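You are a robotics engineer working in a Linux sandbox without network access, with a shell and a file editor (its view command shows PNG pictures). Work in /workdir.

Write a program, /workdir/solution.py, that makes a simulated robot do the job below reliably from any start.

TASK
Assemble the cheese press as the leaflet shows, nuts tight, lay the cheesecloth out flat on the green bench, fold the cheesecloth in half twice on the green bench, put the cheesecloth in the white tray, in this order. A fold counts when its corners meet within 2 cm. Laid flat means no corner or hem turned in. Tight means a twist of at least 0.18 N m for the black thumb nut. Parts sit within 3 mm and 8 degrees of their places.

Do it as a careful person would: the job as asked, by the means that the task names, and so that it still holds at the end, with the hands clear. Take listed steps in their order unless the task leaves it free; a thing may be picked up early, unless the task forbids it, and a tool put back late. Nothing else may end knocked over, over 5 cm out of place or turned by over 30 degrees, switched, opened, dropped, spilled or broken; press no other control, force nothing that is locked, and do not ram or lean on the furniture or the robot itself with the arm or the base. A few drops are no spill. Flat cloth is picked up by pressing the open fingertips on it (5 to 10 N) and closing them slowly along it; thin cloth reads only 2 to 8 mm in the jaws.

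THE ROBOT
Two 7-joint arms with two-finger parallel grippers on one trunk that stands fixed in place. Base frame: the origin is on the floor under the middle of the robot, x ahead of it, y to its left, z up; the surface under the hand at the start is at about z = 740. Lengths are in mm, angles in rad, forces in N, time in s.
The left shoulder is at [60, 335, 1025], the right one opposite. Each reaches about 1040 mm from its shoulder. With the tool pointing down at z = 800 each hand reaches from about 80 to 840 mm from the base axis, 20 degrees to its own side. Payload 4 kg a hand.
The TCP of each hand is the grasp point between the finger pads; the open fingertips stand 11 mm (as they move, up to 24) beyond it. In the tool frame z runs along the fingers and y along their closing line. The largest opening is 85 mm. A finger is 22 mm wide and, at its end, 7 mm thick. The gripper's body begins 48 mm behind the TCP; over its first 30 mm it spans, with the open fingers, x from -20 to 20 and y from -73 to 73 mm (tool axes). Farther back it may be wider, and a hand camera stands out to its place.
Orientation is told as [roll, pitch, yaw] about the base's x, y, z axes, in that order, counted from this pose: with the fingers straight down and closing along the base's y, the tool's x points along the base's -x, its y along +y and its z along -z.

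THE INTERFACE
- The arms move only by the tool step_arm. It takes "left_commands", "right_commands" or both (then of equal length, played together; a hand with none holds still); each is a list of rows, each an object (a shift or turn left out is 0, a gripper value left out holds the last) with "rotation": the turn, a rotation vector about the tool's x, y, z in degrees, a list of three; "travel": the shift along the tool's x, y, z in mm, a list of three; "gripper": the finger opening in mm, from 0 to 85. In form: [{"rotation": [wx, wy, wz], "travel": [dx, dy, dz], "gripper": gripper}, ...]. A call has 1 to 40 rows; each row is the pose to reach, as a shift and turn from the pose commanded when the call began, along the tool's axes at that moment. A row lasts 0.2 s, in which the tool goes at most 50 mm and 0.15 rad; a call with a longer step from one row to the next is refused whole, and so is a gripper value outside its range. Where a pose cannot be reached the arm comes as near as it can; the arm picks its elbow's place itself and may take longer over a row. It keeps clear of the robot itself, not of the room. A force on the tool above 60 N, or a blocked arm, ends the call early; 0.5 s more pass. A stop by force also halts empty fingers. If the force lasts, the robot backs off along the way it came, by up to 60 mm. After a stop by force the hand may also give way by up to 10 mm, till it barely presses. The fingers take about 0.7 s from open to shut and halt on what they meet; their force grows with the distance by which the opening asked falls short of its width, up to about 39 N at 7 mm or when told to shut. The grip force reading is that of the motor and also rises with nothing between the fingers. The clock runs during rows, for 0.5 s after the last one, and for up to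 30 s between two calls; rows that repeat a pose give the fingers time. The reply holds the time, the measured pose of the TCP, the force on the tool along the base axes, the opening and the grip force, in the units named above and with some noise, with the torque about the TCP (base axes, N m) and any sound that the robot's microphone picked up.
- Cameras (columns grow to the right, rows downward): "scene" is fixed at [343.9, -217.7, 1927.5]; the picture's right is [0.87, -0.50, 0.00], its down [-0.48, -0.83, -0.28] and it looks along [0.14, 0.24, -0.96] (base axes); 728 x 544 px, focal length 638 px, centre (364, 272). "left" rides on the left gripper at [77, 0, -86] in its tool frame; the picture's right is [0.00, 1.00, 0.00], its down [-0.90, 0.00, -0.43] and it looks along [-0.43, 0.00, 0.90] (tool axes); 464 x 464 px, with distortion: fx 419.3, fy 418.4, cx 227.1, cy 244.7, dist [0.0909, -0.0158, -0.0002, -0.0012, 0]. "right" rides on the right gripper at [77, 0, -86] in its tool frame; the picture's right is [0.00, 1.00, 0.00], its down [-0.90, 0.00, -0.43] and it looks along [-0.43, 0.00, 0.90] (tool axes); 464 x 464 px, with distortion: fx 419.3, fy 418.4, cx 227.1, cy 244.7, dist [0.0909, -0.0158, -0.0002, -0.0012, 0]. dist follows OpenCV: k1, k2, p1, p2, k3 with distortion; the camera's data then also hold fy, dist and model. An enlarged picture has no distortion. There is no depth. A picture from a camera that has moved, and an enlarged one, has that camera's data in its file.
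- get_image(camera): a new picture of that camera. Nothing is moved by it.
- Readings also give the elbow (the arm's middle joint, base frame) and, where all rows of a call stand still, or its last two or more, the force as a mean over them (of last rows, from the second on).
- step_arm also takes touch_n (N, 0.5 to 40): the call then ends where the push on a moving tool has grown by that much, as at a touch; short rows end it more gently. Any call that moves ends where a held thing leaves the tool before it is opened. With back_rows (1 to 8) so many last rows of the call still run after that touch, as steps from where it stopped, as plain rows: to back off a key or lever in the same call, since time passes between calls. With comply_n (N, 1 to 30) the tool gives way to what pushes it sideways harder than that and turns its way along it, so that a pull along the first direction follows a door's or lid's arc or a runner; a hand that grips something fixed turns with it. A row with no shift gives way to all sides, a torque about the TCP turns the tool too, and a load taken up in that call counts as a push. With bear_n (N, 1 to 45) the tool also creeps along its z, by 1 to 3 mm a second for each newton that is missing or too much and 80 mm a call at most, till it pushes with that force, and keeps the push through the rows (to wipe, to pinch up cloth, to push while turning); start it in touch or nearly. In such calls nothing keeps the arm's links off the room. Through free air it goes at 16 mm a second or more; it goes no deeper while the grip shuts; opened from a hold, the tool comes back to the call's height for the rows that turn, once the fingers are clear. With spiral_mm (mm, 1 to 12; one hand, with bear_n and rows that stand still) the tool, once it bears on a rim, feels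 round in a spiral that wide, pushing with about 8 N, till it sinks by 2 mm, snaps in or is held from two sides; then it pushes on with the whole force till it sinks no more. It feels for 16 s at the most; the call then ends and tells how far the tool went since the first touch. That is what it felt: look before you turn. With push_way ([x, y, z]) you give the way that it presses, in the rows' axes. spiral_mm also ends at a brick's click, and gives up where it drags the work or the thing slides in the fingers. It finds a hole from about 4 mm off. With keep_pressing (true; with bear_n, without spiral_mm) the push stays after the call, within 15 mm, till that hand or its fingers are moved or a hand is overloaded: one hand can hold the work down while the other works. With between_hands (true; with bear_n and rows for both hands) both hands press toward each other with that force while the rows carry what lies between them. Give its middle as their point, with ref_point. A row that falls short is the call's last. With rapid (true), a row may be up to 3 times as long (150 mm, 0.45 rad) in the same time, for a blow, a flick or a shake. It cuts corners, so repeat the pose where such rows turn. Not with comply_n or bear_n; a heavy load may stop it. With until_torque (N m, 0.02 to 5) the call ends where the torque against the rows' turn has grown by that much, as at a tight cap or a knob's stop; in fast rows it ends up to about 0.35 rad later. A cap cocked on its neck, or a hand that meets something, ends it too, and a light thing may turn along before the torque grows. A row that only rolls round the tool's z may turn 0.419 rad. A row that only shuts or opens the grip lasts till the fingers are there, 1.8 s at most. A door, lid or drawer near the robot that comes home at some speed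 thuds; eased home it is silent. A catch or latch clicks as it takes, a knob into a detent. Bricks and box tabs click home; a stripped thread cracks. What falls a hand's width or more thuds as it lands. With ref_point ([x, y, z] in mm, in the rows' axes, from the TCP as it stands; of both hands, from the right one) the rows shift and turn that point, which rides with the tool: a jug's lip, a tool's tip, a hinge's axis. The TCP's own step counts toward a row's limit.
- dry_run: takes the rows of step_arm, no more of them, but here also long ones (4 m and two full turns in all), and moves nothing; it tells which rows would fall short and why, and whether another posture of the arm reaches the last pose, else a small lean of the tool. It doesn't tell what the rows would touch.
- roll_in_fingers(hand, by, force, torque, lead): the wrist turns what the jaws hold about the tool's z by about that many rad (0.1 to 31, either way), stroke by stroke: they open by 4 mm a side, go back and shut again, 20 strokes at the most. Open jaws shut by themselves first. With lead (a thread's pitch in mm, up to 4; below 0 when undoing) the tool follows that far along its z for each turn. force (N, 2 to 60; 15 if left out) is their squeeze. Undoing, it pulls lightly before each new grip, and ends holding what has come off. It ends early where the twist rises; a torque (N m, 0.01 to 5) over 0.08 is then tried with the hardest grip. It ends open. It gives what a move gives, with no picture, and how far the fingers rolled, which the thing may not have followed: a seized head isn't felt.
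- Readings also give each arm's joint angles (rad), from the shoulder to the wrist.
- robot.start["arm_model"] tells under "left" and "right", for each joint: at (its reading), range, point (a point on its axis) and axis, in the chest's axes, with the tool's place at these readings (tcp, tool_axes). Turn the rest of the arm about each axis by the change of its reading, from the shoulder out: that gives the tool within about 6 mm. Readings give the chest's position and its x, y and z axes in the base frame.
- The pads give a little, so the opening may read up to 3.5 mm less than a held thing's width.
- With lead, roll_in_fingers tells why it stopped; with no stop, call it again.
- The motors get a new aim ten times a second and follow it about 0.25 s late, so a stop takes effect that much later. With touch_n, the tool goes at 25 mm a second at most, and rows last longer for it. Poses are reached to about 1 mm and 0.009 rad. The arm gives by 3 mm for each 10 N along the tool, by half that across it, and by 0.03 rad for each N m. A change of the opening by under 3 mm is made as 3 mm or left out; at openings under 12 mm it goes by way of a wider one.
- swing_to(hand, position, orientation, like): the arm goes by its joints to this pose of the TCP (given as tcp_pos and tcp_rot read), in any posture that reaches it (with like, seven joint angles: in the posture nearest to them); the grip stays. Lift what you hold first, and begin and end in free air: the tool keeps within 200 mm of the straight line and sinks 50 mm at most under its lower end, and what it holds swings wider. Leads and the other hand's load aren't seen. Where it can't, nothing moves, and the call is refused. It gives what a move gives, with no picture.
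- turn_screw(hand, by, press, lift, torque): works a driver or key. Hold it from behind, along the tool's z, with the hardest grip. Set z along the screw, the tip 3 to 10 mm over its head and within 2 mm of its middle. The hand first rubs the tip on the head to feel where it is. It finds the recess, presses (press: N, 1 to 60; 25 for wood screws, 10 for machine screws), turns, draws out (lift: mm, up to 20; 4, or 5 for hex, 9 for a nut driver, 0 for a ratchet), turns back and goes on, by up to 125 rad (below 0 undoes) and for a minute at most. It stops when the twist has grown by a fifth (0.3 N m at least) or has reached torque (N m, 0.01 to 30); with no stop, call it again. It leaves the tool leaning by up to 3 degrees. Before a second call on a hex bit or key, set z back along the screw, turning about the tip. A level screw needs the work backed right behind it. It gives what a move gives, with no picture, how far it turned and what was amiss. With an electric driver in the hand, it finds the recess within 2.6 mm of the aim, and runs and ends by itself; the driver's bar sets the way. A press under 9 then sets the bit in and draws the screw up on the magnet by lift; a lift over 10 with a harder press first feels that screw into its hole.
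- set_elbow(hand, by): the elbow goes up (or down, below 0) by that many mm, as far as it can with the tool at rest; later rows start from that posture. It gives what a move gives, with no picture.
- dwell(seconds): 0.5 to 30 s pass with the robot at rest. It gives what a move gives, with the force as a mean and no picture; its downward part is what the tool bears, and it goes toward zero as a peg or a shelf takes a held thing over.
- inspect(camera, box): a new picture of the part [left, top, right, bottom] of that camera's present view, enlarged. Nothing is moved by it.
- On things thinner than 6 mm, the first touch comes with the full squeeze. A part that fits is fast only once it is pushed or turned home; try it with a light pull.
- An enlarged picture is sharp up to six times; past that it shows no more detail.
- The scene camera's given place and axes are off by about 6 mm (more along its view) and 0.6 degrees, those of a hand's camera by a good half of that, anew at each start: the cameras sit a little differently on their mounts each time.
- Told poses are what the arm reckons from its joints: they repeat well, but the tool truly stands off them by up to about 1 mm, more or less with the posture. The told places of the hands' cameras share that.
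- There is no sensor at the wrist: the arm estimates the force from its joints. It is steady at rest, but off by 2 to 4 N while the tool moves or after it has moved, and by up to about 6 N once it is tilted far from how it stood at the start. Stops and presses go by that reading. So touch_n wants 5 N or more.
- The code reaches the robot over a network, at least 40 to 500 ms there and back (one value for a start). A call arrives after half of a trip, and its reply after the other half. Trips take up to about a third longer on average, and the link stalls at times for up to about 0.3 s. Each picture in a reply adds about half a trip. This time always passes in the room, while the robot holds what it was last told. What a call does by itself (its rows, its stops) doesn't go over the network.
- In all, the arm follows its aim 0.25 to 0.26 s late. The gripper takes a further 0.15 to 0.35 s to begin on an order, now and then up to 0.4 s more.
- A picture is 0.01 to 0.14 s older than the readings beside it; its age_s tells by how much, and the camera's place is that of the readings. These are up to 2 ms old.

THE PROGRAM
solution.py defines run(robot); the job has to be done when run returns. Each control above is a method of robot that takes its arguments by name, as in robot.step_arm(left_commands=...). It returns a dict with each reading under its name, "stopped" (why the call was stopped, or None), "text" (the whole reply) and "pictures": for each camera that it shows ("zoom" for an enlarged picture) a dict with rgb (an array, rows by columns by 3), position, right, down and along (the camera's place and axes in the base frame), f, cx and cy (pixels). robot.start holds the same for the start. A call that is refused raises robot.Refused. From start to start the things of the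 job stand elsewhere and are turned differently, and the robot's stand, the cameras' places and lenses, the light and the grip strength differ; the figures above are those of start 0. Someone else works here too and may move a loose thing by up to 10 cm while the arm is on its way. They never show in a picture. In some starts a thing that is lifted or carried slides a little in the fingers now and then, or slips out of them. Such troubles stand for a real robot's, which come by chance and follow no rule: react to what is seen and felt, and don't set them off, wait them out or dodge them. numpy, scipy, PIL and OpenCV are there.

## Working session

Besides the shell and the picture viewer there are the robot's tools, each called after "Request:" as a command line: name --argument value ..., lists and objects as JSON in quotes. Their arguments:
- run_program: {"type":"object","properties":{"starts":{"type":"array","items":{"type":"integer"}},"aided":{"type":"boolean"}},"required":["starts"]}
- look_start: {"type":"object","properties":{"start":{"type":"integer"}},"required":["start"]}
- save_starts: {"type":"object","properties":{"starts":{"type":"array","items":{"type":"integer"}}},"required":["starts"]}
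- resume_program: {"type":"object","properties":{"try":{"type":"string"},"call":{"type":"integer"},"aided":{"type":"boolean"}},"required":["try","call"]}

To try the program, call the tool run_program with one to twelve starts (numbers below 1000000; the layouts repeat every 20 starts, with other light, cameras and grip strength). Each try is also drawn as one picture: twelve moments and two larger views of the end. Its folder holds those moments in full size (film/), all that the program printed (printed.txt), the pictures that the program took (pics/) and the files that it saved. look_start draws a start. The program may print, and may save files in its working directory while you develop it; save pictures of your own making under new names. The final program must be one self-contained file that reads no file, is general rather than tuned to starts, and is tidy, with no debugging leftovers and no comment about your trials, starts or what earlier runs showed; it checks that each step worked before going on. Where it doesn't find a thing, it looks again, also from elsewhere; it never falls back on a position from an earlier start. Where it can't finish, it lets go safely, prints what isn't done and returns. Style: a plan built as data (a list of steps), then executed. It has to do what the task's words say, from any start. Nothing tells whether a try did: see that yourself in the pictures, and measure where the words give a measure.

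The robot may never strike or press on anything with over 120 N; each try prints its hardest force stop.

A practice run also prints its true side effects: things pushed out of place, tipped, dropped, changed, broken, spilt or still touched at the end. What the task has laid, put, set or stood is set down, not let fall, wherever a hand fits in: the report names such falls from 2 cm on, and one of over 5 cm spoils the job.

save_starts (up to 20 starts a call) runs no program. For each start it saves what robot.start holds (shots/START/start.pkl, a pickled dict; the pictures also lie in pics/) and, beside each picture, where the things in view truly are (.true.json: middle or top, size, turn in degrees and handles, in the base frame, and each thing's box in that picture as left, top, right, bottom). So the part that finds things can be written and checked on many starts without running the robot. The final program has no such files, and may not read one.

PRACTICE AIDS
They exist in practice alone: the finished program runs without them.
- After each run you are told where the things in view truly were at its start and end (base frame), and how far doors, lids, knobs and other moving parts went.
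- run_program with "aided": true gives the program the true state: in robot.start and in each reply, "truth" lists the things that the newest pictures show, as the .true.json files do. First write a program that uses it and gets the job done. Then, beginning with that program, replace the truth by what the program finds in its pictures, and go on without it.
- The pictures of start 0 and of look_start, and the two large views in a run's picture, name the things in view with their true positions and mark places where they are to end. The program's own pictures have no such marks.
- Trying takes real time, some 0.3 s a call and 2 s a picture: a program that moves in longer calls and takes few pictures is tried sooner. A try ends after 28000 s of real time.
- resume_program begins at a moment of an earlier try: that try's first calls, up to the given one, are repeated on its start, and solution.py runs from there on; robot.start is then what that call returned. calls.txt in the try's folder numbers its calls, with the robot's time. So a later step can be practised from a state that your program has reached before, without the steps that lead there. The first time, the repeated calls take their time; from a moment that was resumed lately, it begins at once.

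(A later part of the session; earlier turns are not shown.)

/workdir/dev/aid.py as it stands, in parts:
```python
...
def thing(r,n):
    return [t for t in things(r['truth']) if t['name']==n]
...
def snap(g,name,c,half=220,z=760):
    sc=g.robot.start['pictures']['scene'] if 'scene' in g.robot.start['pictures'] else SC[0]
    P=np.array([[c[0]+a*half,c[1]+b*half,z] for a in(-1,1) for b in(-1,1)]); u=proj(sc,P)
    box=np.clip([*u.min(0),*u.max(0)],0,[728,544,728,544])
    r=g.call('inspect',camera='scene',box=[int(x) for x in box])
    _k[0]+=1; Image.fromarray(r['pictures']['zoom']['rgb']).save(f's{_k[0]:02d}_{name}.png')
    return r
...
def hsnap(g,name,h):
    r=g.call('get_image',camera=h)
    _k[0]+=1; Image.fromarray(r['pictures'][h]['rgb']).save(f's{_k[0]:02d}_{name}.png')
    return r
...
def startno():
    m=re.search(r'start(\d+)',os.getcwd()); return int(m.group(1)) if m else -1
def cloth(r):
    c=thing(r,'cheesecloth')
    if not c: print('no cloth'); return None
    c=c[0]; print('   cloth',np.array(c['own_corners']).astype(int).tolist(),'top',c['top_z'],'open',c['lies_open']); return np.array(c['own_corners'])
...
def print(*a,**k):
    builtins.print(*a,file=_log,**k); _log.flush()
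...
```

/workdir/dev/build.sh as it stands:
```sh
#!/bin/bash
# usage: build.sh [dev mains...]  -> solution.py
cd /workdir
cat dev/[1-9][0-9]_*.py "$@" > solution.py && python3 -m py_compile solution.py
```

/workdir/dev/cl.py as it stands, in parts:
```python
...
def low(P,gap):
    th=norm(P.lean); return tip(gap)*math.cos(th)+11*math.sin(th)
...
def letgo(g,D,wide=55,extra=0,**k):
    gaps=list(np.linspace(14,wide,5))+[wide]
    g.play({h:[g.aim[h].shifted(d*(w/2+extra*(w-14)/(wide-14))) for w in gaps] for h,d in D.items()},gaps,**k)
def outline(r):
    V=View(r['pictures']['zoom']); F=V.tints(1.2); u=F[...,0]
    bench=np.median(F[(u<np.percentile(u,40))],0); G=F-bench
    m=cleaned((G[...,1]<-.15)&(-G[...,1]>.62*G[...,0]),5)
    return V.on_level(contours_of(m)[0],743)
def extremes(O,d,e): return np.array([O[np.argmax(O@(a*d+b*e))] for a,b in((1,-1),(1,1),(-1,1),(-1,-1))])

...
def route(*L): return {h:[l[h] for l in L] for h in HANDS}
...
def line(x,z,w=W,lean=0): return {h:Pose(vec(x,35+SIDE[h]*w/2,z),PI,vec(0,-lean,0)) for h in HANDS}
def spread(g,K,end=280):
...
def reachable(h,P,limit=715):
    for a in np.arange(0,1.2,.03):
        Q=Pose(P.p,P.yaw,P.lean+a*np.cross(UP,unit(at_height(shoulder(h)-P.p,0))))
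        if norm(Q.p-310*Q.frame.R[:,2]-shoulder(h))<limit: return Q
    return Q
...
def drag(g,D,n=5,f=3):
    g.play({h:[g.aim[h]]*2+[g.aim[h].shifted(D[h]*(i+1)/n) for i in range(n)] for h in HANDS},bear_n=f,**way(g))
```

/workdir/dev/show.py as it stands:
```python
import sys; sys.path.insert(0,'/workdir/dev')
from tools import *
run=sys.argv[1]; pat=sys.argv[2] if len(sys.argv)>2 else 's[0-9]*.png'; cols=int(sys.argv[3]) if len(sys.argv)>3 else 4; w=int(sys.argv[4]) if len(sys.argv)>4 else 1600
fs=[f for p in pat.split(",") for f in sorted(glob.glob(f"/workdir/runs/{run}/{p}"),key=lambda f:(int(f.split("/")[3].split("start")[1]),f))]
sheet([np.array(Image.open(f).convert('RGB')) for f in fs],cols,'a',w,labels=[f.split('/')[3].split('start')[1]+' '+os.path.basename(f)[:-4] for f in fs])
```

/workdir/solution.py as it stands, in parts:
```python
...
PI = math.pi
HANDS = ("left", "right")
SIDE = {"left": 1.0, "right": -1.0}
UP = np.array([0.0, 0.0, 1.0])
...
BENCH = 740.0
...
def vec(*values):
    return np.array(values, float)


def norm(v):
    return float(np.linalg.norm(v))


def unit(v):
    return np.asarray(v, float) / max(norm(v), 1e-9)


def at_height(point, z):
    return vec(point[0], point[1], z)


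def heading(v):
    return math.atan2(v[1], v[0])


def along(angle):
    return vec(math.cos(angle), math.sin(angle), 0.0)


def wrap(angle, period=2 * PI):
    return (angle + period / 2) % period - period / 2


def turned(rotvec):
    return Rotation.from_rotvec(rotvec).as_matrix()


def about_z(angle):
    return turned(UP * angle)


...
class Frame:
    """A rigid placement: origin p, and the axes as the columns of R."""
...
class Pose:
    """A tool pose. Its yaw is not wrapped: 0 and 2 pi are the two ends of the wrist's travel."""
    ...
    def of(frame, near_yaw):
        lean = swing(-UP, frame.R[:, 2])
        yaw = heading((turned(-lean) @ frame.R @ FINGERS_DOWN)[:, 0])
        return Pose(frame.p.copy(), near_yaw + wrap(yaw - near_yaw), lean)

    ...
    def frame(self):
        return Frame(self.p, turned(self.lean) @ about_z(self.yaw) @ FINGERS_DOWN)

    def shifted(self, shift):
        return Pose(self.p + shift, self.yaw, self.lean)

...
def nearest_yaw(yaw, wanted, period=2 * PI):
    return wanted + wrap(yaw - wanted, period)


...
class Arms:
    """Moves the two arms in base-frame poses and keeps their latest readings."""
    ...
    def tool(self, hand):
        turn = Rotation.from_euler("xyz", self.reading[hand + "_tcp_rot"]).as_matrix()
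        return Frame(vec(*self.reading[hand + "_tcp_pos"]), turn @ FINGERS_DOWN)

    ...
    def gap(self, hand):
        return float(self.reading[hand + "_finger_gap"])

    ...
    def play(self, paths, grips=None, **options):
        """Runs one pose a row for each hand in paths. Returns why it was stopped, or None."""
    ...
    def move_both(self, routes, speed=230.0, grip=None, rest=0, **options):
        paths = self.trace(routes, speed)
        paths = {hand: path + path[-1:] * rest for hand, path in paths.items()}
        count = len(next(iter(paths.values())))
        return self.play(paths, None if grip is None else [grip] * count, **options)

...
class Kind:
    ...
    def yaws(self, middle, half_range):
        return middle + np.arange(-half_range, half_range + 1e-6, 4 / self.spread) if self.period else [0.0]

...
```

View /workdir/v/a.png

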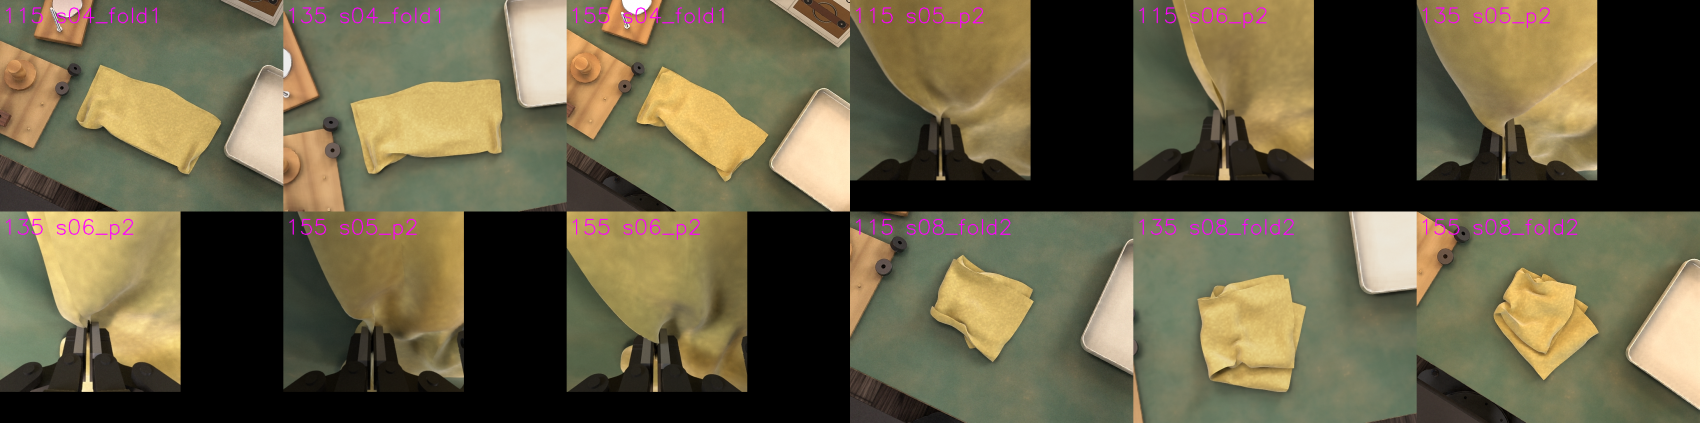

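```bash
cd /workdir; cat > dev/cl2.py <<'E'
X,Y=vec(1,0,0),vec(0,1,0)
def toppinch(g,P,op,thick,force=7,step=6):
    z={h:BENCH+thick+low(P[h],op) for h in P}
    g.move_both({h:[P[h].at(z[h]+40),P[h].at(z[h]+8),P[h].at(z[h]+4),P[h].at(z[h]+1)] for h in P},grip=op)
    bear(g,{h:[g.aim[h]]*4 for h in P},force)
    gaps=list(np.linspace(op,14,math.ceil((op-14)/step)+1)[1:])+[0,0,0,0]
    bear(g,{h:[g.aim[h]]*len(gaps) for h in P},force,gaps)
    print('  shut',[g.gap(h) for h in P],'z',[round(g.tool(h).p[2]-low(P[h],0),1) for h in P])
def bear(g,paths,f,gaps=None): return g.play(paths,gaps,bear_n=f)
def pair(c,u,half,yaws,lean):
    return {h:Pose(c+u*half*SIDE[h],yaws[h],lean*np.cross(UP,u*SIDE[h])) for h in HANDS}
def lay(g,end,d,turn=0,floor=BENCH,roll=0,rel=8,dr=50,wide=30,fw=0,name='',L=145):
    """d points from the crease to the free ends"""
    A=dict(g.aim); M=(A['left'].p+A['right'].p)/2
    def at(P,h,turn=turn,r=0):
        out={}
        for k in HANDS:
            F=Frame(A[k].p+A[k].frame.R[:,2]*24,A[k].frame.R); Rr=turned(r*np.cross(UP,-d))@about_z(turn)
            tipp=at_height(P+about_z(turn)@at_height(F.p-(A['left'].p+A['left'].frame.R[:,2]*24+A['right'].p+A['right'].frame.R[:,2]*24)/2,0),floor+h)
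            Q=Pose.of(Frame(tipp-Rr@F.R[:,2]*24,Rr@F.R),A[k].yaw+turn); Q=reachable(k,Q); Q.p=tipp-Q.frame.R[:,2]*24; out[k]=Q
        return out
    g.move_both(route(at(M,25,0),at(M,190,0),at(end+d*(L+dr),190)),speed=130,rest=2); print('  hang',[g.gap(h) for h in HANDS]); hsnap(g,'hang'+name,'left')
    g.move_both(route(at(end+d*(L+dr),L+15),at(end+d*(20+dr*.6),45,r=roll*.7),at(end+d*12,rel+4,r=roll),at(end,rel,r=roll)),speed=120,rest=1)
    gaps=list(np.linspace(14,wide,3))+[wide]*2
    g.play({h:[g.aim[h].shifted(-d*(w/2)+UP*w/2*math.sin(roll)) for w in gaps]+[g.aim[h].shifted(-d*(wide/2+fw)+UP*wide/2*math.sin(roll))] for h in HANDS},gaps+[wide])
    g.move_both({h:[reachable(h,g.aim[h].shifted(UP*30-d*10))] for h in HANDS},speed=100)
def flatten(g,end=320):
    K=cloth(g.robot.start); spread(g,K,end); g.move_both(route(line(end-5,767)),speed=80); letgo(g,{h:Y*SIDE[h] for h in HANDS},46); drag(g,{h:-X*25 for h in HANDS})
def spreadof(K): return max(norm((a-b)[:2]) for a in K for b in K)
def park(g,hands=HANDS):
    g.move_both({h:[reachable(h,g.aim[h].at(880)),Pose(vec(330,450*SIDE[h],1000),g.aim[h].yaw)] for h in hands})
E
cat > dev/main_c11.py <<'E'
def run(robot):
    g=Arms(robot); n=startno(); v=(n//20-1)%7
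    op,roll,rel,fw=[(40,0,8,0),(50,0,8,0),(60,0,8,0),(50,.5,8,0),(50,0,8,20),(50,0,25,0),(40,.7,8,10)][v]
    print('variant',op,roll,rel,fw)
    mid=vec(460,45,760); tray=thing(robot.start,'white tray')[0]
    flatten(g); park(g); r=snap(g,'flat',mid,220); K=cloth(r); O=outline(r); off=(K-extremes(O,X,Y)).mean(0)
    fr,fl,nl,nr=K; e=unit(at_height(fl-fr+nl-nr,0)); f=vec(e[1],-e[0],0); a=heading(f); c=K.mean(0)
    near,far=(nl+nr)/2,(fl+fr)/2; u=unit(at_height(near-far,0))
    P=pair(c,u,122,{h:heading(-u)+PI for h in HANDS},0)
    g.move_both({h:[P[h].at(900)] for h in HANDS}); toppinch(g,P,op,2); hsnap(g,'p1','left')
    e=np.cross(UP,-u); lay(g,at_height(c,0)-e*77,e,roll=roll,rel=rel,fw=fw,name='1')
    park(g); r=snap(g,'fold1',mid,190); K=cloth(r); print('miss1',(K[0]-K[1])[:2],(K[3]-K[2])[:2])
    O=outline(r)+off; f=unit(at_height(K[0]+K[1]-K[2]-K[3],0)); e=np.cross(UP,f); c=K.mean(0)
    s=(O[np.abs((O-c)@f)<15]-c)@e; c=c+e*(s.max()+s.min())/2; print('  width',s.max()-s.min())
    P=pair(c,e,48,{h:heading(f)+PI+SIDE[h]*PI/2 for h in HANDS},.2)
    g.move_both({h:[P[h].at(930).shifted(e*60*SIDE[h]),P[h].at(860)] for h in HANDS}); toppinch(g,P,op,4); hsnap(g,'p2','left')
    end=at_height(c,0)-f*77; lay(g,end,f,roll=roll,rel=rel,fw=fw,name='2')
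    park(g); r=snap(g,'fold2',c,150); K=cloth(r); print('spread2',spreadof(K),'miss',(K[0]-K[3])[:2],(K[1]-K[2])[:2])
    O=outline(r)+off; s=(O-end)@f; c=end+f*(s.min()+20)
    P=pair(c,e,48,{h:heading(f)+PI+SIDE[h]*PI/2 for h in HANDS},.2)
    g.move_both({h:[P[h].at(930).shifted(e*60*SIDE[h]),P[h].at(860)] for h in HANDS}); toppinch(g,P,op,6); hsnap(g,'p3','left')
    T=vec(*tray['centre']); a=along(nearest_yaw(math.radians(tray['yaw']),heading(f),PI/2))
    lay(g,at_height(T-a*68,0),a,wrap(heading(a)-heading(f)),744,roll=min(roll,.4),rel=rel,dr=20,wide=24,name='3')
    park(g); K=cloth(snap(g,'tray',T,150)); print('spread3',spreadof(K),'miss',(K[0]-K[3])[:2],(K[1]-K[2])[:2])
E
dev/build.sh dev/aid.py dev/cl.py dev/cl2.py dev/main_c11.py; python3 -c "import ast;ast.parse(open('solution.py').read())"
```

```text
(no output)
```

Request:
run_program --starts '[35,55,75,95,115,135,155]' --aided true

```text
start 35: the program ran to its end; ended at 129 s after 48 calls; force stops 0; side effects: none; picture: runs/025_start35/film.png
truly, at the start (base frame, mm): cheese press base middle [602.0, 333.0, 810.0], turned 13.0 degrees; cheese hoop middle [368.0, 473.0, 775.0], turned 126.0 degrees; wooden follower middle [390.0, 350.0, 784.0], turned -90.0 degrees; press bar middle [280.0, 410.0, 766.0], turned -90.0 degrees; black thumb nut middle [455.0, 239.0, 753.0], turned 79.0 degrees; black thumb nut middle [401.0, 242.0, 757.0], turned 103.0 degrees; cheesecloth middle [404.0, 48.0, 749.0], its own corners [[528.0, -50.0, 741.0], [552.0, 120.0, 741.0], [261.0, 140.0, 741.0], [279.0, -79.0, 741.0]], 58% lying open; green bench top [613.0, -70.0, 740.0], turned -90.0 degrees; cloth tray top [527.0, -281.0, 744.0], turned -94.0 degrees; white tray middle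 [527.0, -281.0, 755.0], turned -94.0 degrees; press parts board middle [350.0, 375.0, 748.0], turned -90.0 degrees; cheese press leaflet middle [881.0, 36.0, 873.0], turned -95.0 degrees
truly, at the end (base frame, mm): cheese press base middle [602.0, 333.0, 810.0], turned 13.0 degrees; cheese hoop middle [368.0, 473.0, 775.0], turned 126.0 degrees; wooden follower middle [390.0, 350.0, 784.0], turned -90.0 degrees; press bar middle [280.0, 410.0, 766.0], turned -90.0 degrees; black thumb nut middle [455.0, 239.0, 753.0], turned 79.0 degrees; black thumb nut middle [401.0, 242.0, 757.0], turned 103.0 degrees; cheesecloth middle [509.0, -302.0, 752.0], its own corners [[626.0, -301.0, 746.0], [578.0, -228.0, 747.0], [581.0, -224.0, 747.0], [575.0, -302.0, 748.0]], 28% lying open; green bench top [613.0, -70.0, 740.0], turned -90.0 degrees; cloth tray top [527.0, -281.0, 744.0], turned -94.0 degrees; press parts board middle [350.0, 375.0, 748.0], turned -90.0 degrees; white tray middle [527.0, -281.0, 755.0], turned -94.0 degrees; brown shorts middle [611.0, -532.0, 772.0], its own corners (two of the hem, then the upper outer ends) [[568.0, -493.0, 741.0], [588.0, -600.0, 741.0], [616.0, -611.0, 763.0], [525.0, -500.0, 741.0]], the middle of its top edge [624.0, -612.0, 791.0], 21% lying open

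start 55: the program ran to its end; ended at 141 s after 48 calls; force stops 0; side effects: none; picture: runs/025_start55/film.png
truly, at the start (base frame, mm): cheese press base middle [602.0, 333.0, 810.0], turned 13.0 degrees; cheese hoop middle [368.0, 473.0, 775.0], turned 126.0 degrees; wooden follower middle [390.0, 350.0, 784.0], turned -90.0 degrees; press bar middle [280.0, 410.0, 766.0], turned -90.0 degrees; black thumb nut middle [455.0, 240.0, 753.0], turned 79.0 degrees; black thumb nut middle [401.0, 242.0, 757.0], turned 103.0 degrees; cheesecloth middle [404.0, 48.0, 749.0], its own corners [[528.0, -50.0, 741.0], [552.0, 120.0, 741.0], [261.0, 140.0, 741.0], [279.0, -79.0, 741.0]], 58% lying open; green bench top [613.0, -70.0, 740.0], turned -90.0 degrees; cloth tray top [527.0, -281.0, 744.0], turned -94.0 degrees; white tray middle [527.0, -281.0, 755.0], turned -94.0 degrees; press parts board middle [350.0, 375.0, 748.0], turned -90.0 degrees
truly, at the end (base frame, mm): cheese press base middle [602.0, 333.0, 810.0], turned 13.0 degrees; cheese hoop middle [368.0, 473.0, 775.0], turned 126.0 degrees; wooden follower middle [390.0, 350.0, 784.0], turned -90.0 degrees; press bar middle [280.0, 410.0, 766.0], turned -90.0 degrees; black thumb nut middle [455.0, 240.0, 753.0], turned 79.0 degrees; black thumb nut middle [401.0, 242.0, 757.0], turned 103.0 degrees; cheesecloth middle [496.0, -295.0, 751.0], its own corners [[604.0, -272.0, 746.0], [563.0, -215.0, 745.0], [575.0, -239.0, 748.0], [579.0, -277.0, 745.0]], 27% lying open; green bench top [613.0, -70.0, 740.0], turned -90.0 degrees; cloth tray top [527.0, -281.0, 744.0], turned -94.0 degrees; press parts board middle [350.0, 375.0, 748.0], turned -90.0 degrees; white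 tray middle [527.0, -281.0, 755.0], turned -94.0 degrees; brown shorts middle [611.0, -532.0, 772.0], its own corners (two of the hem, then the upper outer ends) [[568.0, -493.0, 741.0], [588.0, -599.0, 741.0], [616.0, -611.0, 763.0], [525.0, -500.0, 741.0]], the middle of its top edge [625.0, -612.0, 791.0], 21% lying open

start 75: the program ran to its end; ended at 123 s after 48 calls; force stops 1, the hardest at 60 N; side effects: none; picture: runs/025_start75/film.png
truly, at the start (base frame, mm): cheese press base middle [602.0, 333.0, 810.0], turned 13.0 degrees; cheese hoop middle [368.0, 473.0, 775.0], turned 126.0 degrees; wooden follower middle [390.0, 350.0, 784.0], turned -90.0 degrees; press bar middle [280.0, 410.0, 766.0], turned -90.0 degrees; black thumb nut middle [455.0, 239.0, 753.0], turned 79.0 degrees; black thumb nut middle [401.0, 242.0, 757.0], turned 103.0 degrees; cheesecloth middle [404.0, 48.0, 749.0], its own corners [[528.0, -50.0, 741.0], [552.0, 120.0, 741.0], [261.0, 140.0, 741.0], [279.0, -79.0, 741.0]], 58% lying open; green bench top [613.0, -70.0, 740.0], turned -90.0 degrees; cloth tray top [527.0, -281.0, 744.0], turned -94.0 degrees; press parts board middle [350.0, 375.0, 748.0], turned -90.0 degrees; white tray middle [527.0, -281.0, 755.0], turned -94.0 degrees
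truly, at the end (base frame, mm): cheese press base middle [602.0, 333.0, 810.0], turned 13.0 degrees; cheese hoop middle [368.0, 473.0, 775.0], turned 126.0 degrees; wooden follower middle [390.0, 350.0, 784.0], turned -90.0 degrees; press bar middle [280.0, 410.0, 766.0], turned -90.0 degrees; black thumb nut middle [455.0, 239.0, 753.0], turned 79.0 degrees; black thumb nut middle [401.0, 242.0, 757.0], turned 103.0 degrees; cheesecloth middle [477.0, -283.0, 755.0], its own corners [[567.0, -223.0, 746.0], [544.0, -206.0, 745.0], [519.0, -196.0, 752.0], [541.0, -273.0, 751.0]], 23% lying open; green bench top [613.0, -70.0, 740.0], turned -90.0 degrees; cloth tray top [527.0, -282.0, 744.0], turned -94.0 degrees; press parts board middle [350.0, 375.0, 748.0], turned -90.0 degrees; white tray middle [527.0, -282.0, 755.0], turned -94.0 degrees; brown shorts middle [611.0, -532.0, 772.0], its own corners (two of the hem, then the upper outer ends) [[568.0, -493.0, 741.0], [588.0, -600.0, 741.0], [616.0, -611.0, 763.0], [525.0, -500.0, 741.0]], the middle of its top edge [624.0, -612.0, 791.0], 21% lying open

start 95: the program ran to its end; ended at 136 s after 48 calls; force stops 0; side effects: none; picture: runs/025_start95/film.png
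truly, at the start (base frame, mm): cheese press base middle [602.0, 333.0, 810.0], turned 13.0 degrees; cheese hoop middle [368.0, 473.0, 775.0], turned 126.0 degrees; wooden follower middle [390.0, 350.0, 784.0], turned -90.0 degrees; press bar middle [280.0, 410.0, 766.0], turned -90.0 degrees; black thumb nut middle [455.0, 240.0, 753.0], turned 79.0 degrees; black thumb nut middle [401.0, 242.0, 757.0], turned 103.0 degrees; cheesecloth middle [404.0, 48.0, 749.0], its own corners [[528.0, -50.0, 741.0], [552.0, 120.0, 741.0], [261.0, 140.0, 741.0], [279.0, -79.0, 741.0]], 58% lying open; green bench top [613.0, -70.0, 740.0], turned -90.0 degrees; cloth tray top [527.0, -281.0, 744.0], turned -94.0 degrees; press parts board middle [350.0, 375.0, 748.0], turned -90.0 degrees; white tray middle [527.0, -281.0, 755.0], turned -94.0 degrees
truly, at the end (base frame, mm): cheese press base middle [602.0, 333.0, 810.0], turned 13.0 degrees; cheese hoop middle [368.0, 473.0, 775.0], turned 126.0 degrees; wooden follower middle [390.0, 350.0, 784.0], turned -90.0 degrees; press bar middle [280.0, 410.0, 766.0], turned -90.0 degrees; black thumb nut middle [455.0, 240.0, 753.0], turned 79.0 degrees; black thumb nut middle [401.0, 242.0, 757.0], turned 103.0 degrees; cheesecloth middle [430.0, 14.0, 743.0], its own corners [[511.0, 92.0, 742.0], [501.0, 87.0, 743.0], [510.0, 79.0, 741.0], [504.0, 80.0, 741.0]], 27% lying open; green bench top [613.0, -70.0, 740.0], turned -90.0 degrees; cloth tray top [527.0, -281.0, 744.0], turned -94.0 degrees; press parts board middle [350.0, 375.0, 748.0], turned -90.0 degrees; white tray middle [527.0, -281.0, 755.0], turned -94.0 degrees; brown shorts middle [611.0, -532.0, 772.0], its own corners (two of the hem, then the upper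 outer ends) [[568.0, -493.0, 741.0], [588.0, -599.0, 741.0], [616.0, -611.0, 763.0], [525.0, -500.0, 741.0]], the middle of its top edge [625.0, -612.0, 791.0], 21% lying open

start 115: the program ran to its end; ended at 123 s after 48 calls; force stops 0; side effects: none; picture: runs/025_start115/film.png
truly, at the start (base frame, mm): cheese press base middle [602.0, 333.0, 810.0], turned 13.0 degrees; cheese hoop middle [368.0, 473.0, 775.0], turned 126.0 degrees; wooden follower middle [390.0, 350.0, 784.0], turned -90.0 degrees; press bar middle [280.0, 410.0, 766.0], turned -90.0 degrees; black thumb nut middle [455.0, 240.0, 753.0], turned 79.0 degrees; black thumb nut middle [401.0, 242.0, 757.0], turned 103.0 degrees; cheesecloth middle [404.0, 48.0, 749.0], its own corners [[528.0, -50.0, 741.0], [552.0, 120.0, 741.0], [261.0, 140.0, 741.0], [279.0, -79.0, 741.0]], 58% lying open; green bench top [613.0, -70.0, 740.0], turned -90.0 degrees; cloth tray top [527.0, -281.0, 744.0], turned -94.0 degrees; press parts board middle [350.0, 375.0, 748.0], turned -90.0 degrees; white tray middle [527.0, -281.0, 755.0], turned -94.0 degrees
truly, at the end (base frame, mm): cheese press base middle [602.0, 333.0, 810.0], turned 13.0 degrees; cheese hoop middle [368.0, 473.0, 775.0], turned 126.0 degrees; wooden follower middle [390.0, 350.0, 784.0], turned -90.0 degrees; press bar middle [280.0, 410.0, 766.0], turned -90.0 degrees; black thumb nut middle [455.0, 240.0, 753.0], turned 79.0 degrees; black thumb nut middle [401.0, 242.0, 757.0], turned 103.0 degrees; cheesecloth middle [498.0, -320.0, 757.0], its own corners [[596.0, -384.0, 745.0], [549.0, -220.0, 748.0], [554.0, -222.0, 747.0], [565.0, -388.0, 745.0]], 28% lying open; green bench top [613.0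, -70.0, 740.0], turned -90.0 degrees; cloth tray top [527.0, -281.0, 744.0], turned -94.0 degrees; press parts board middle [350.0, 375.0, 748.0], turned -90.0 degrees; white tray middle [527.0, -281.0, 755.0], turned -94.0 degrees; brown shorts middle [611.0, -532.0, 772.0], its own corners (two of the hem, then the upper outer ends) [[568.0, -493.0, 741.0], [588.0, -599.0, 741.0], [616.0, -611.0, 763.0], [525.0, -500.0, 741.0]], the middle of its top edge [625.0, -612.0, 791.0], 21% lying open

start 135: the program ran to its end; ended at 124 s after 48 calls; force stops 0; side effects: none; picture: runs/025_start135/film.png
truly, at the start (base frame, mm): cheese press base middle [602.0, 333.0, 810.0], turned 13.0 degrees; cheese hoop middle [368.0, 473.0, 775.0], turned 126.0 degrees; wooden follower middle [390.0, 350.0, 784.0], turned -90.0 degrees; press bar middle [280.0, 410.0, 766.0], turned -90.0 degrees; black thumb nut middle [455.0, 239.0, 753.0], turned 79.0 degrees; black thumb nut middle [401.0, 242.0, 757.0], turned 103.0 degrees; cheesecloth middle [404.0, 48.0, 749.0], its own corners [[528.0, -50.0, 741.0], [552.0, 120.0, 741.0], [261.0, 140.0, 741.0], [279.0, -79.0, 741.0]], 58% lying open; green bench top [613.0, -70.0, 740.0], turned -90.0 degrees; cloth tray top [527.0, -281.0, 744.0], turned -94.0 degrees; press parts board middle [350.0, 375.0, 748.0], turned -90.0 degrees; white tray middle [527.0, -281.0, 755.0], turned -94.0 degrees
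truly, at the end (base frame, mm): cheese press base middle [602.0, 333.0, 810.0], turned 13.0 degrees; cheese hoop middle [368.0, 473.0, 775.0], turned 126.0 degrees; wooden follower middle [390.0, 350.0, 784.0], turned -90.0 degrees; press bar middle [280.0, 410.0, 766.0], turned -90.0 degrees; black thumb nut middle [455.0, 239.0, 753.0], turned 79.0 degrees; black thumb nut middle [401.0, 242.0, 757.0], turned 103.0 degrees; cheesecloth middle [502.0, -281.0, 748.0], its own corners [[607.0, -226.0, 748.0], [560.0, -198.0, 746.0], [584.0, -220.0, 747.0], [551.0, -219.0, 746.0]], 28% lying open; green bench top [613.0, -70.0, 740.0], turned -90.0 degrees; cloth tray top [527.0, -281.0, 744.0], turned -94.0 degrees; press parts board middle [350.0, 375.0, 748.0], turned -90.0 degrees; white tray middle [527.0, -281.0, 755.0], turned -94.0 degrees; brown shorts middle [611.0, -532.0, 772.0], its own corners (two of the hem, then the upper outer ends) [[568.0, -493.0, 741.0], [588.0, -600.0, 741.0], [616.0, -611.0, 763.0], [525.0, -500.0, 741.0]], the middle of its top edge [624.0, -612.0, 791.0], 21% lying open

start 155: the program ran to its end; ended at 116 s after 48 calls; force stops 0; side effects: none; picture: runs/025_start155/film.png
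truly, at the start (base frame, mm): cheese press base middle [602.0, 333.0, 810.0], turned 13.0 degrees; cheese hoop middle [368.0, 473.0, 775.0], turned 126.0 degrees; wooden follower middle [390.0, 350.0, 784.0], turned -90.0 degrees; press bar middle [280.0, 410.0, 766.0], turned -90.0 degrees; black thumb nut middle [455.0, 239.0, 753.0], turned 79.0 degrees; black thumb nut middle [401.0, 242.0, 757.0], turned 103.0 degrees; cheesecloth middle [404.0, 48.0, 749.0], its own corners [[528.0, -50.0, 741.0], [552.0, 120.0, 741.0], [261.0, 140.0, 741.0], [279.0, -79.0, 741.0]], 58% lying open; green bench top [613.0, -70.0, 740.0], turned -90.0 degrees; cloth tray top [527.0, -281.0, 744.0], turned -94.0 degrees; press parts board middle [350.0, 375.0, 748.0], turned -90.0 degrees; white tray middle [527.0, -281.0, 755.0], turned -94.0 degrees
truly, at the end (base frame, mm): cheese press base middle [602.0, 333.0, 810.0], turned 13.0 degrees; cheese hoop middle [368.0, 473.0, 775.0], turned 126.0 degrees; wooden follower middle [390.0, 350.0, 784.0], turned -90.0 degrees; press bar middle [280.0, 410.0, 766.0], turned -90.0 degrees; black thumb nut middle [455.0, 239.0, 753.0], turned 79.0 degrees; black thumb nut middle [401.0, 242.0, 757.0], turned 103.0 degrees; cheesecloth middle [446.0, 6.0, 748.0], its own corners [[522.0, 52.0, 746.0], [526.0, 74.0, 742.0], [513.0, 85.0, 747.0], [541.0, 14.0, 741.0]], 27% lying open; green bench top [613.0, -70.0, 740.0], turned -90.0 degrees; cloth tray top [527.0, -281.0, 744.0], turned -94.0 degrees; press parts board middle [350.0, 375.0, 748.0], turned -90.0 degrees; white tray middle [527.0, -281.0, 755.0], turned -94.0 degrees; brown shorts middle [611.0, -532.0, 772.0], its own corners (two of the hem, then the upper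 outer ends) [[568.0, -493.0, 741.0], [588.0, -600.0, 741.0], [616.0, -611.0, 763.0], [525.0, -500.0, 741.0]], the middle of its top edge [624.0, -612.0, 791.0], 21% lying open
```

```bash
cd /workdir; cat > dev/cs.sh <<'E'
#!/bin/bash
for d in $(ls -d /workdir/runs/$1* | sort -t t -k3 -n -V); do echo "## $(basename $d) $(grep -v '   cloth' $d/log.txt | cut -c1-${2:-130} | tr '\n' ';' | sed 's/  */ /g')"; done
E
chmod +x dev/cs.sh; dev/cs.sh 025; python3 dev/show.py '025_*' '*fold1.png,*fold2.png,*tray.png' 7 1750
```

```text
sort: options '-nV' are incompatible
```

```bash
cd /workdir; cat > dev/cs.sh <<'E'
#!/bin/bash
for d in $(ls -d /workdir/runs/$1* | sort -V); do echo "## $(basename $d) $(grep -v '   cloth' $d/log.txt | cut -c1-${2:-130} | tr '\n' ';' | sed 's/  */ /g')"; done
E
dev/cs.sh 025
```

```text
## 025_start35 variant 40 0 8 0;shut [2.0, 3.2]; shut [2.0, 2.0] z [np.float64(740.9), np.float64(740.4)]; hang [2.0, 2.0];miss1 [17. -5.] [ 4. -12.]; width 162.05204932473953; shut [5.2, 5.2] z [np.float64(740.7), np.float64(741.7)]; hang [2.0, 2.3];spread2 89.80534505250787 miss [51. -4.] [17. -2.]; shut [2.0, 6.7] z [np.float64(741.5), np.float64(742.2)]; hang [2.0, 2.3];spread3 89.1852005660132 miss [51. 1.] [-3. -4.];
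## 025_start55 variant 50 0 8 0;shut [2.0, 3.2]; shut [2.0, 2.0] z [np.float64(741.3), np.float64(740.9)]; hang [2.0, 2.0];miss1 [20. -2.] [18. 19.]; width 160.8250906026897; shut [2.0, 3.2] z [np.float64(742.0), np.float64(741.1)]; hang [2.0, 2.8];spread2 82.76472678623425 miss [31. 18.] [-21. 19.]; shut [7.2, 6.4] z [np.float64(742.5), np.float64(741.4)]; hang [2.0, 6.0];spread3 70.21395872616783 miss [25. 5.] [-12. 24.];
## 025_start75 variant 60 0 8 0;shut [2.0, 2.0]; #16 step_arm: stops so far: 1, the hardest at 60 N | stopped in row 9 (left hand): the force on the tool passed its limit at 60 ; shut [2.0, 2.4] z [np.float64(741.0), np.float64(741.6)]; #18 step_arm: stops so far: 1, the hardest at 60 N; hang [2.0, 2.0]; #20 step_arm: stops so far: 1, the hardest at 60 N; #21 step_arm: stops so far: 1, the hardest at 60 N; #22 step_arm: stops so far: 1, the hardest at 60 N; #23 step_arm: stops so far: 1, the hardest at 60 N;miss1 [ 30. -18.] [30. -4.]; width 156.9349936601051; #25 step_arm: stops so far: 1, the hardest at 60 N; #26 step_arm: stops so far: 1, the hardest at 60 N; #27 step_arm: stops so far: 1, the hardest at 60 N; #28 step_arm: stops so far: 1, the hardest at 60 N; shut [2.8, 2.4] z [np.float64(741.3), np.float64(742.2)]; #30 step_arm: stops so far: 1, the hardest at 60 N; hang [2.8, 2.0]; #32 step_arm: stops so far: 1, the hardest at 60 N; #33 step_arm: stops so far: 1, the hardest at 60 N; #34 step_arm: stops so far: 1, the hardest at 60 N; #35 step_arm: stops so far: 1, the hardest at 60 N;spread2 61.814237842102365 miss [15. 45.] [-7. 19.]; #37 step_arm: stops so far: 1, the hardest at 60 N; #38 step_arm: stops so far: 1, the hardest at 60 N; #39 step_arm: stops so far: 1, the hardest at 60 N; #40 step_arm: stops so far: 1, the hardest at 60 N; shut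 [3.2, 3.6] z [np.float64(744.0), np.float64(742.7)]; #42 step_arm: stops so far: 1, the hardest at 60 N; hang [3.2, 3.6]; #44 step_arm: stops so far: 1, the hardest at 60 N; #45 step_arm: stops so far: 1, the hardest at 60 N; #46 step_arm: stops so far: 1, the hardest at 60 N; #47 step_arm: stops so far: 1, the hardest at 60 N;spread3 80.0812087820857 miss [26. 50.] [ 25. -10.];
## 025_start95 variant 50 0.5 8 0;shut [1.9, 1.9]; shut [1.6, 1.9] z [np.float64(740.9), np.float64(740.9)]; hang [1.6, 1.9];miss1 [11. 4.] [10. 5.]; width 153.79906092173215; shut [6.5, 5.9] z [np.float64(742.5), np.float64(741.6)]; hang [4.3, 2.4];spread2 13.892443989449804 miss [ 7. 12.] [-9. 8.]; #38 step_arm: right hand out of reach, approached as far as the arm can: row 1 (row 1: joint 1, 7 at its end (1 is at the should; q [-0.24, 1.07, -1.42, 2.04, -1.96, -1.03, -0.06] [3.07, -0.72, 2.09, 2.02, 0.8, 0.71, -3.05]; #40 step_arm: right hand out of reach, approached as far as the arm can: row 2 (row 2: joint 1, 7 at its end (1 is at the should; q [-0.22, 1.08, -1.39, 2.05, -1.93, -1.01, -0.08] [3.06, -0.75, 2.08, 2.02, 0.82, 0.7, -3.05]; shut [38.3, 37.5] z [np.float64(792.3), np.float64(816.2)]; #42 step_arm: right hand out of reach, approached as far as the arm can: row 1 (row 1: joint 1, 7 at its end (1 is at the should; q [-0.21, 1.1, -1.36, 2.06, -1.9, -0.99, -0.1] [3.06, -0.75, 2.08, 2.02, 0.82, 0.7, -3.05]; hang [38.3, 37.5]; #44 step_arm: right hand out of reach, approached as far as the arm can: row 28 (row 28: joint 7 at its end (1 is at the shoulde; q [0.56, 1.23, -1.06, 1.36, -1.58, -1.05, -0.26] [2.23, -0.84, 2.13, 2.33, 1.73, 0.44, -3.05];spread3 13.892443989449804 miss [ 7. 12.] [-9. 8.];
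## 025_start115 variant 50 0 8 20;shut [1.9, 1.9]; shut [1.9, 4.8] z [np.float64(740.9), np.float64(740.9)]; hang [1.9, 1.9];miss1 [6. 4.] [ 14. -23.]; width 160.08985345942264; shut [5.5, 2.9] z [np.float64(741.3), np.float64(741.0)]; hang [1.9, 1.9];spread2 202.2473732833136 miss [50. 96.] [11. 9.]; shut [7.7, 6.0] z [np.float64(741.6), np.float64(741.7)]; hang [2.4, 2.4];spread3 170.60187572239644 miss [31. 4.] [-5. 2.];
## 025_start135 variant 50 0 25 0;shut [2.0, 2.4]; shut [2.0, 4.1] z [np.float64(740.8), np.float64(740.3)]; hang [2.0, 1.5];miss1 [30. -2.] [23. 16.]; width 158.14394148253277; shut [10.0, 3.6] z [np.float64(741.2), np.float64(742.6)]; hang [8.0, 2.7];spread2 53.71219600798314 miss [ 49. -22.] [3. 7.]; shut [4.4, 2.4] z [np.float64(741.5), np.float64(740.9)]; hang [2.7, 2.4];spread3 56.43580423808985 miss [56. -7.] [-24. 22.];
## 025_start155 variant 40 0.7 8 10;shut [2.1, 3.1]; shut [2.1, 3.1] z [np.float64(740.7), np.float64(740.6)]; hang [2.1, 2.1];miss1 [5. 7.] [1. 1.]; width 159.25624254830035; shut [2.1, 6.1] z [np.float64(741.0), np.float64(740.6)]; hang [2.1, 2.1]; #32 step_arm: left hand out of reach, approached as far as the arm can: row 14 (row 14: joint 4 at its end (1 is at the shoulder; q [0.32, 1.11, -0.95, 2.53, -0.9, -1.41, -1.3] [1.58, 0.91, 0.58, 2.46, -0.31, -0.56, -2.54]; #33 step_arm: left hand out of reach, approached as far as the arm can: row 2 (row 2: joint 4, 6 at its end (1 is at the shoulde; q [0.19, 1.63, -1.5, 2.53, -0.97, -2.05, -0.91] [1.63, 0.89, 0.59, 2.47, -0.34, -0.54, -2.54]; #34 step_arm: left hand out of reach, approached as far as the arm can: row 2 (row 2: joint 4 at its end (1 is at the shoulder);; q [0.22, 1.48, -1.5, 2.54, -1.09, -1.96, -1.0] [1.66, 0.76, 0.58, 2.48, -0.51, -0.47, -2.33];spread2 76.32168761236873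 miss [-19. 38.] [ 13. -11.]; #38 step_arm: right hand out of reach, approached as far as the arm can: row 2 (row 2: joint 1, 7 at its end (1 is at the should; q [-0.22, 1.12, -1.38, 2.01, -1.91, -1.02, -0.08] [3.06, -0.82, 2.12, 2.01, 0.89, 0.68, -3.05]; #39 step_arm: right hand out of reach, approached as far as the arm can: row 3 (row 3: joint 1, 7 at its end (1 is at the should; q [-0.21, 1.13, -1.36, 2.01, -1.89, -1.01, -0.09] [3.06, -0.82, 2.13, 2.01, 0.9, 0.67, -3.06]; #40 step_arm: right hand out of reach, approached as far as the arm can: row 1 (row 1: joint 1, 7 at its end (1 is at the should; q [-0.2, 1.13, -1.34, 2.01, -1.88, -1.0, -0.1] [3.06, -0.82, 2.14, 2.01, 0.91, 0.66, -3.06]; shut [35.3, 35.3] z [np.float64(769.9), np.float64(786.8)]; #42 step_arm: right hand out of reach, approached as far as the arm can: row 1 (row 1: joint 1, 7 at its end (1 is at the should; q [-0.2, 1.14, -1.34, 2.01, -1.87, -1.0, -0.1] [3.06, -0.82, 2.14, 2.01, 0.91, 0.66, -3.06]; hang [35.3, 35.3]; #44 step_arm: right hand out of reach, approached as far as the arm can: row 27 (row 27: joint 7 at its end (1 is at the shoulde; q [0.55, 1.24, -1.08, 1.36, -1.57, -1.07, -0.26] [2.18, -0.91, 2.05, 2.33, 1.73, 0.53, -3.04];spread3 76.32168761236873 miss [-19. 38.] [ 13. -11.];
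```

View /workdir/v/a.png

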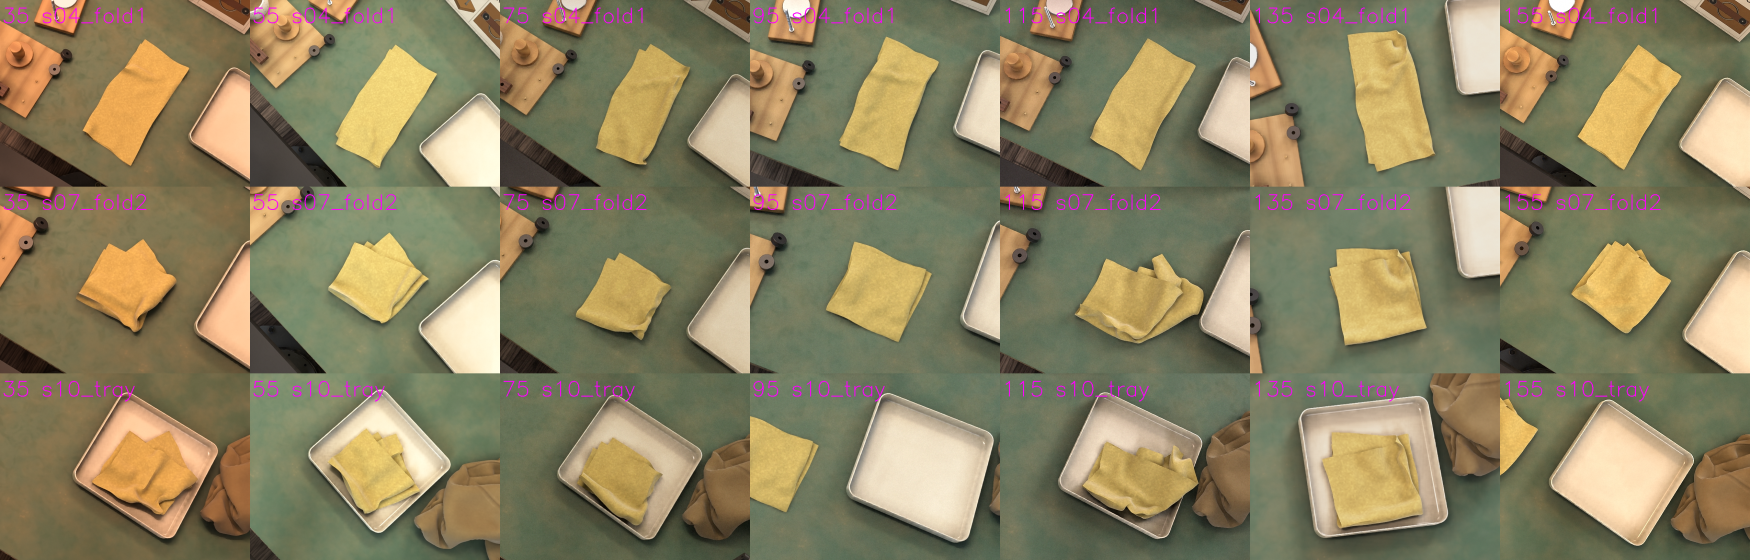

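```bash
cd /workdir; python3 dev/show.py '025_*' '*p2.png,*hang2.png,*hang1.png' 7 1750; for n in 35 55 95 115 135; do grep "   cloth" runs/025_start$n/log.txt | sed -n '2,4p' | cut -c9-110; echo; done
```

```text
 [[597, -133, 741], [608, 174, 741], [293, 184, 741], [288, -113, 741]] top 750.0 open 0.98
 [[612, 73, 742], [595, 78, 741], [297, 91, 756], [301, 79, 757]] top 761.0 open 0.5
 [[544, 27, 742], [497, 88, 741], [480, 90, 742], [493, 31, 741]] top 782.0 open 0.27

 [[612, -119, 741], [604, 188, 741], [289, 182, 741], [307, -108, 741]] top 754.0 open 0.97
 [[585, 97, 742], [565, 99, 741], [265, 8, 741], [283, 27, 751]] top 755.0 open 0.51
 [[529, 40, 741], [456, 79, 741], [477, 60, 749], [498, 22, 741]] top 769.0 open 0.28

 [[597, -130, 741], [605, 177, 741], [289, 183, 741], [287, -110, 741]] top 750.0 open 0.97
 [[611, 78, 741], [600, 74, 742], [296, 93, 741], [306, 98, 741]] top 764.0 open 0.48
 [[511, 92, 742], [501, 87, 743], [510, 79, 741], [504, 80, 741]] top 760.0 open 0.27

 [[598, -130, 741], [606, 178, 741], [291, 185, 741], [289, -110, 741]] top 750.0 open 0.97
 [[616, 64, 741], [610, 60, 742], [300, 90, 741], [314, 67, 747]] top 756.0 open 0.5
 [[536, -31, 741], [476, 75, 741], [465, 66, 743], [486, -127, 741]] top 779.0 open 0.34

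 [[597, -131, 741], [606, 177, 741], [289, 184, 741], [288, -113, 741]] top 750.0 open 0.98
 [[612, 78, 742], [582, 80, 742], [277, 68, 741], [300, 84, 748]] top 765.0 open 0.5
 [[516, 64, 742], [482, 84, 742], [479, 77, 742], [467, 86, 741]] top 767.0 open 0.27
```

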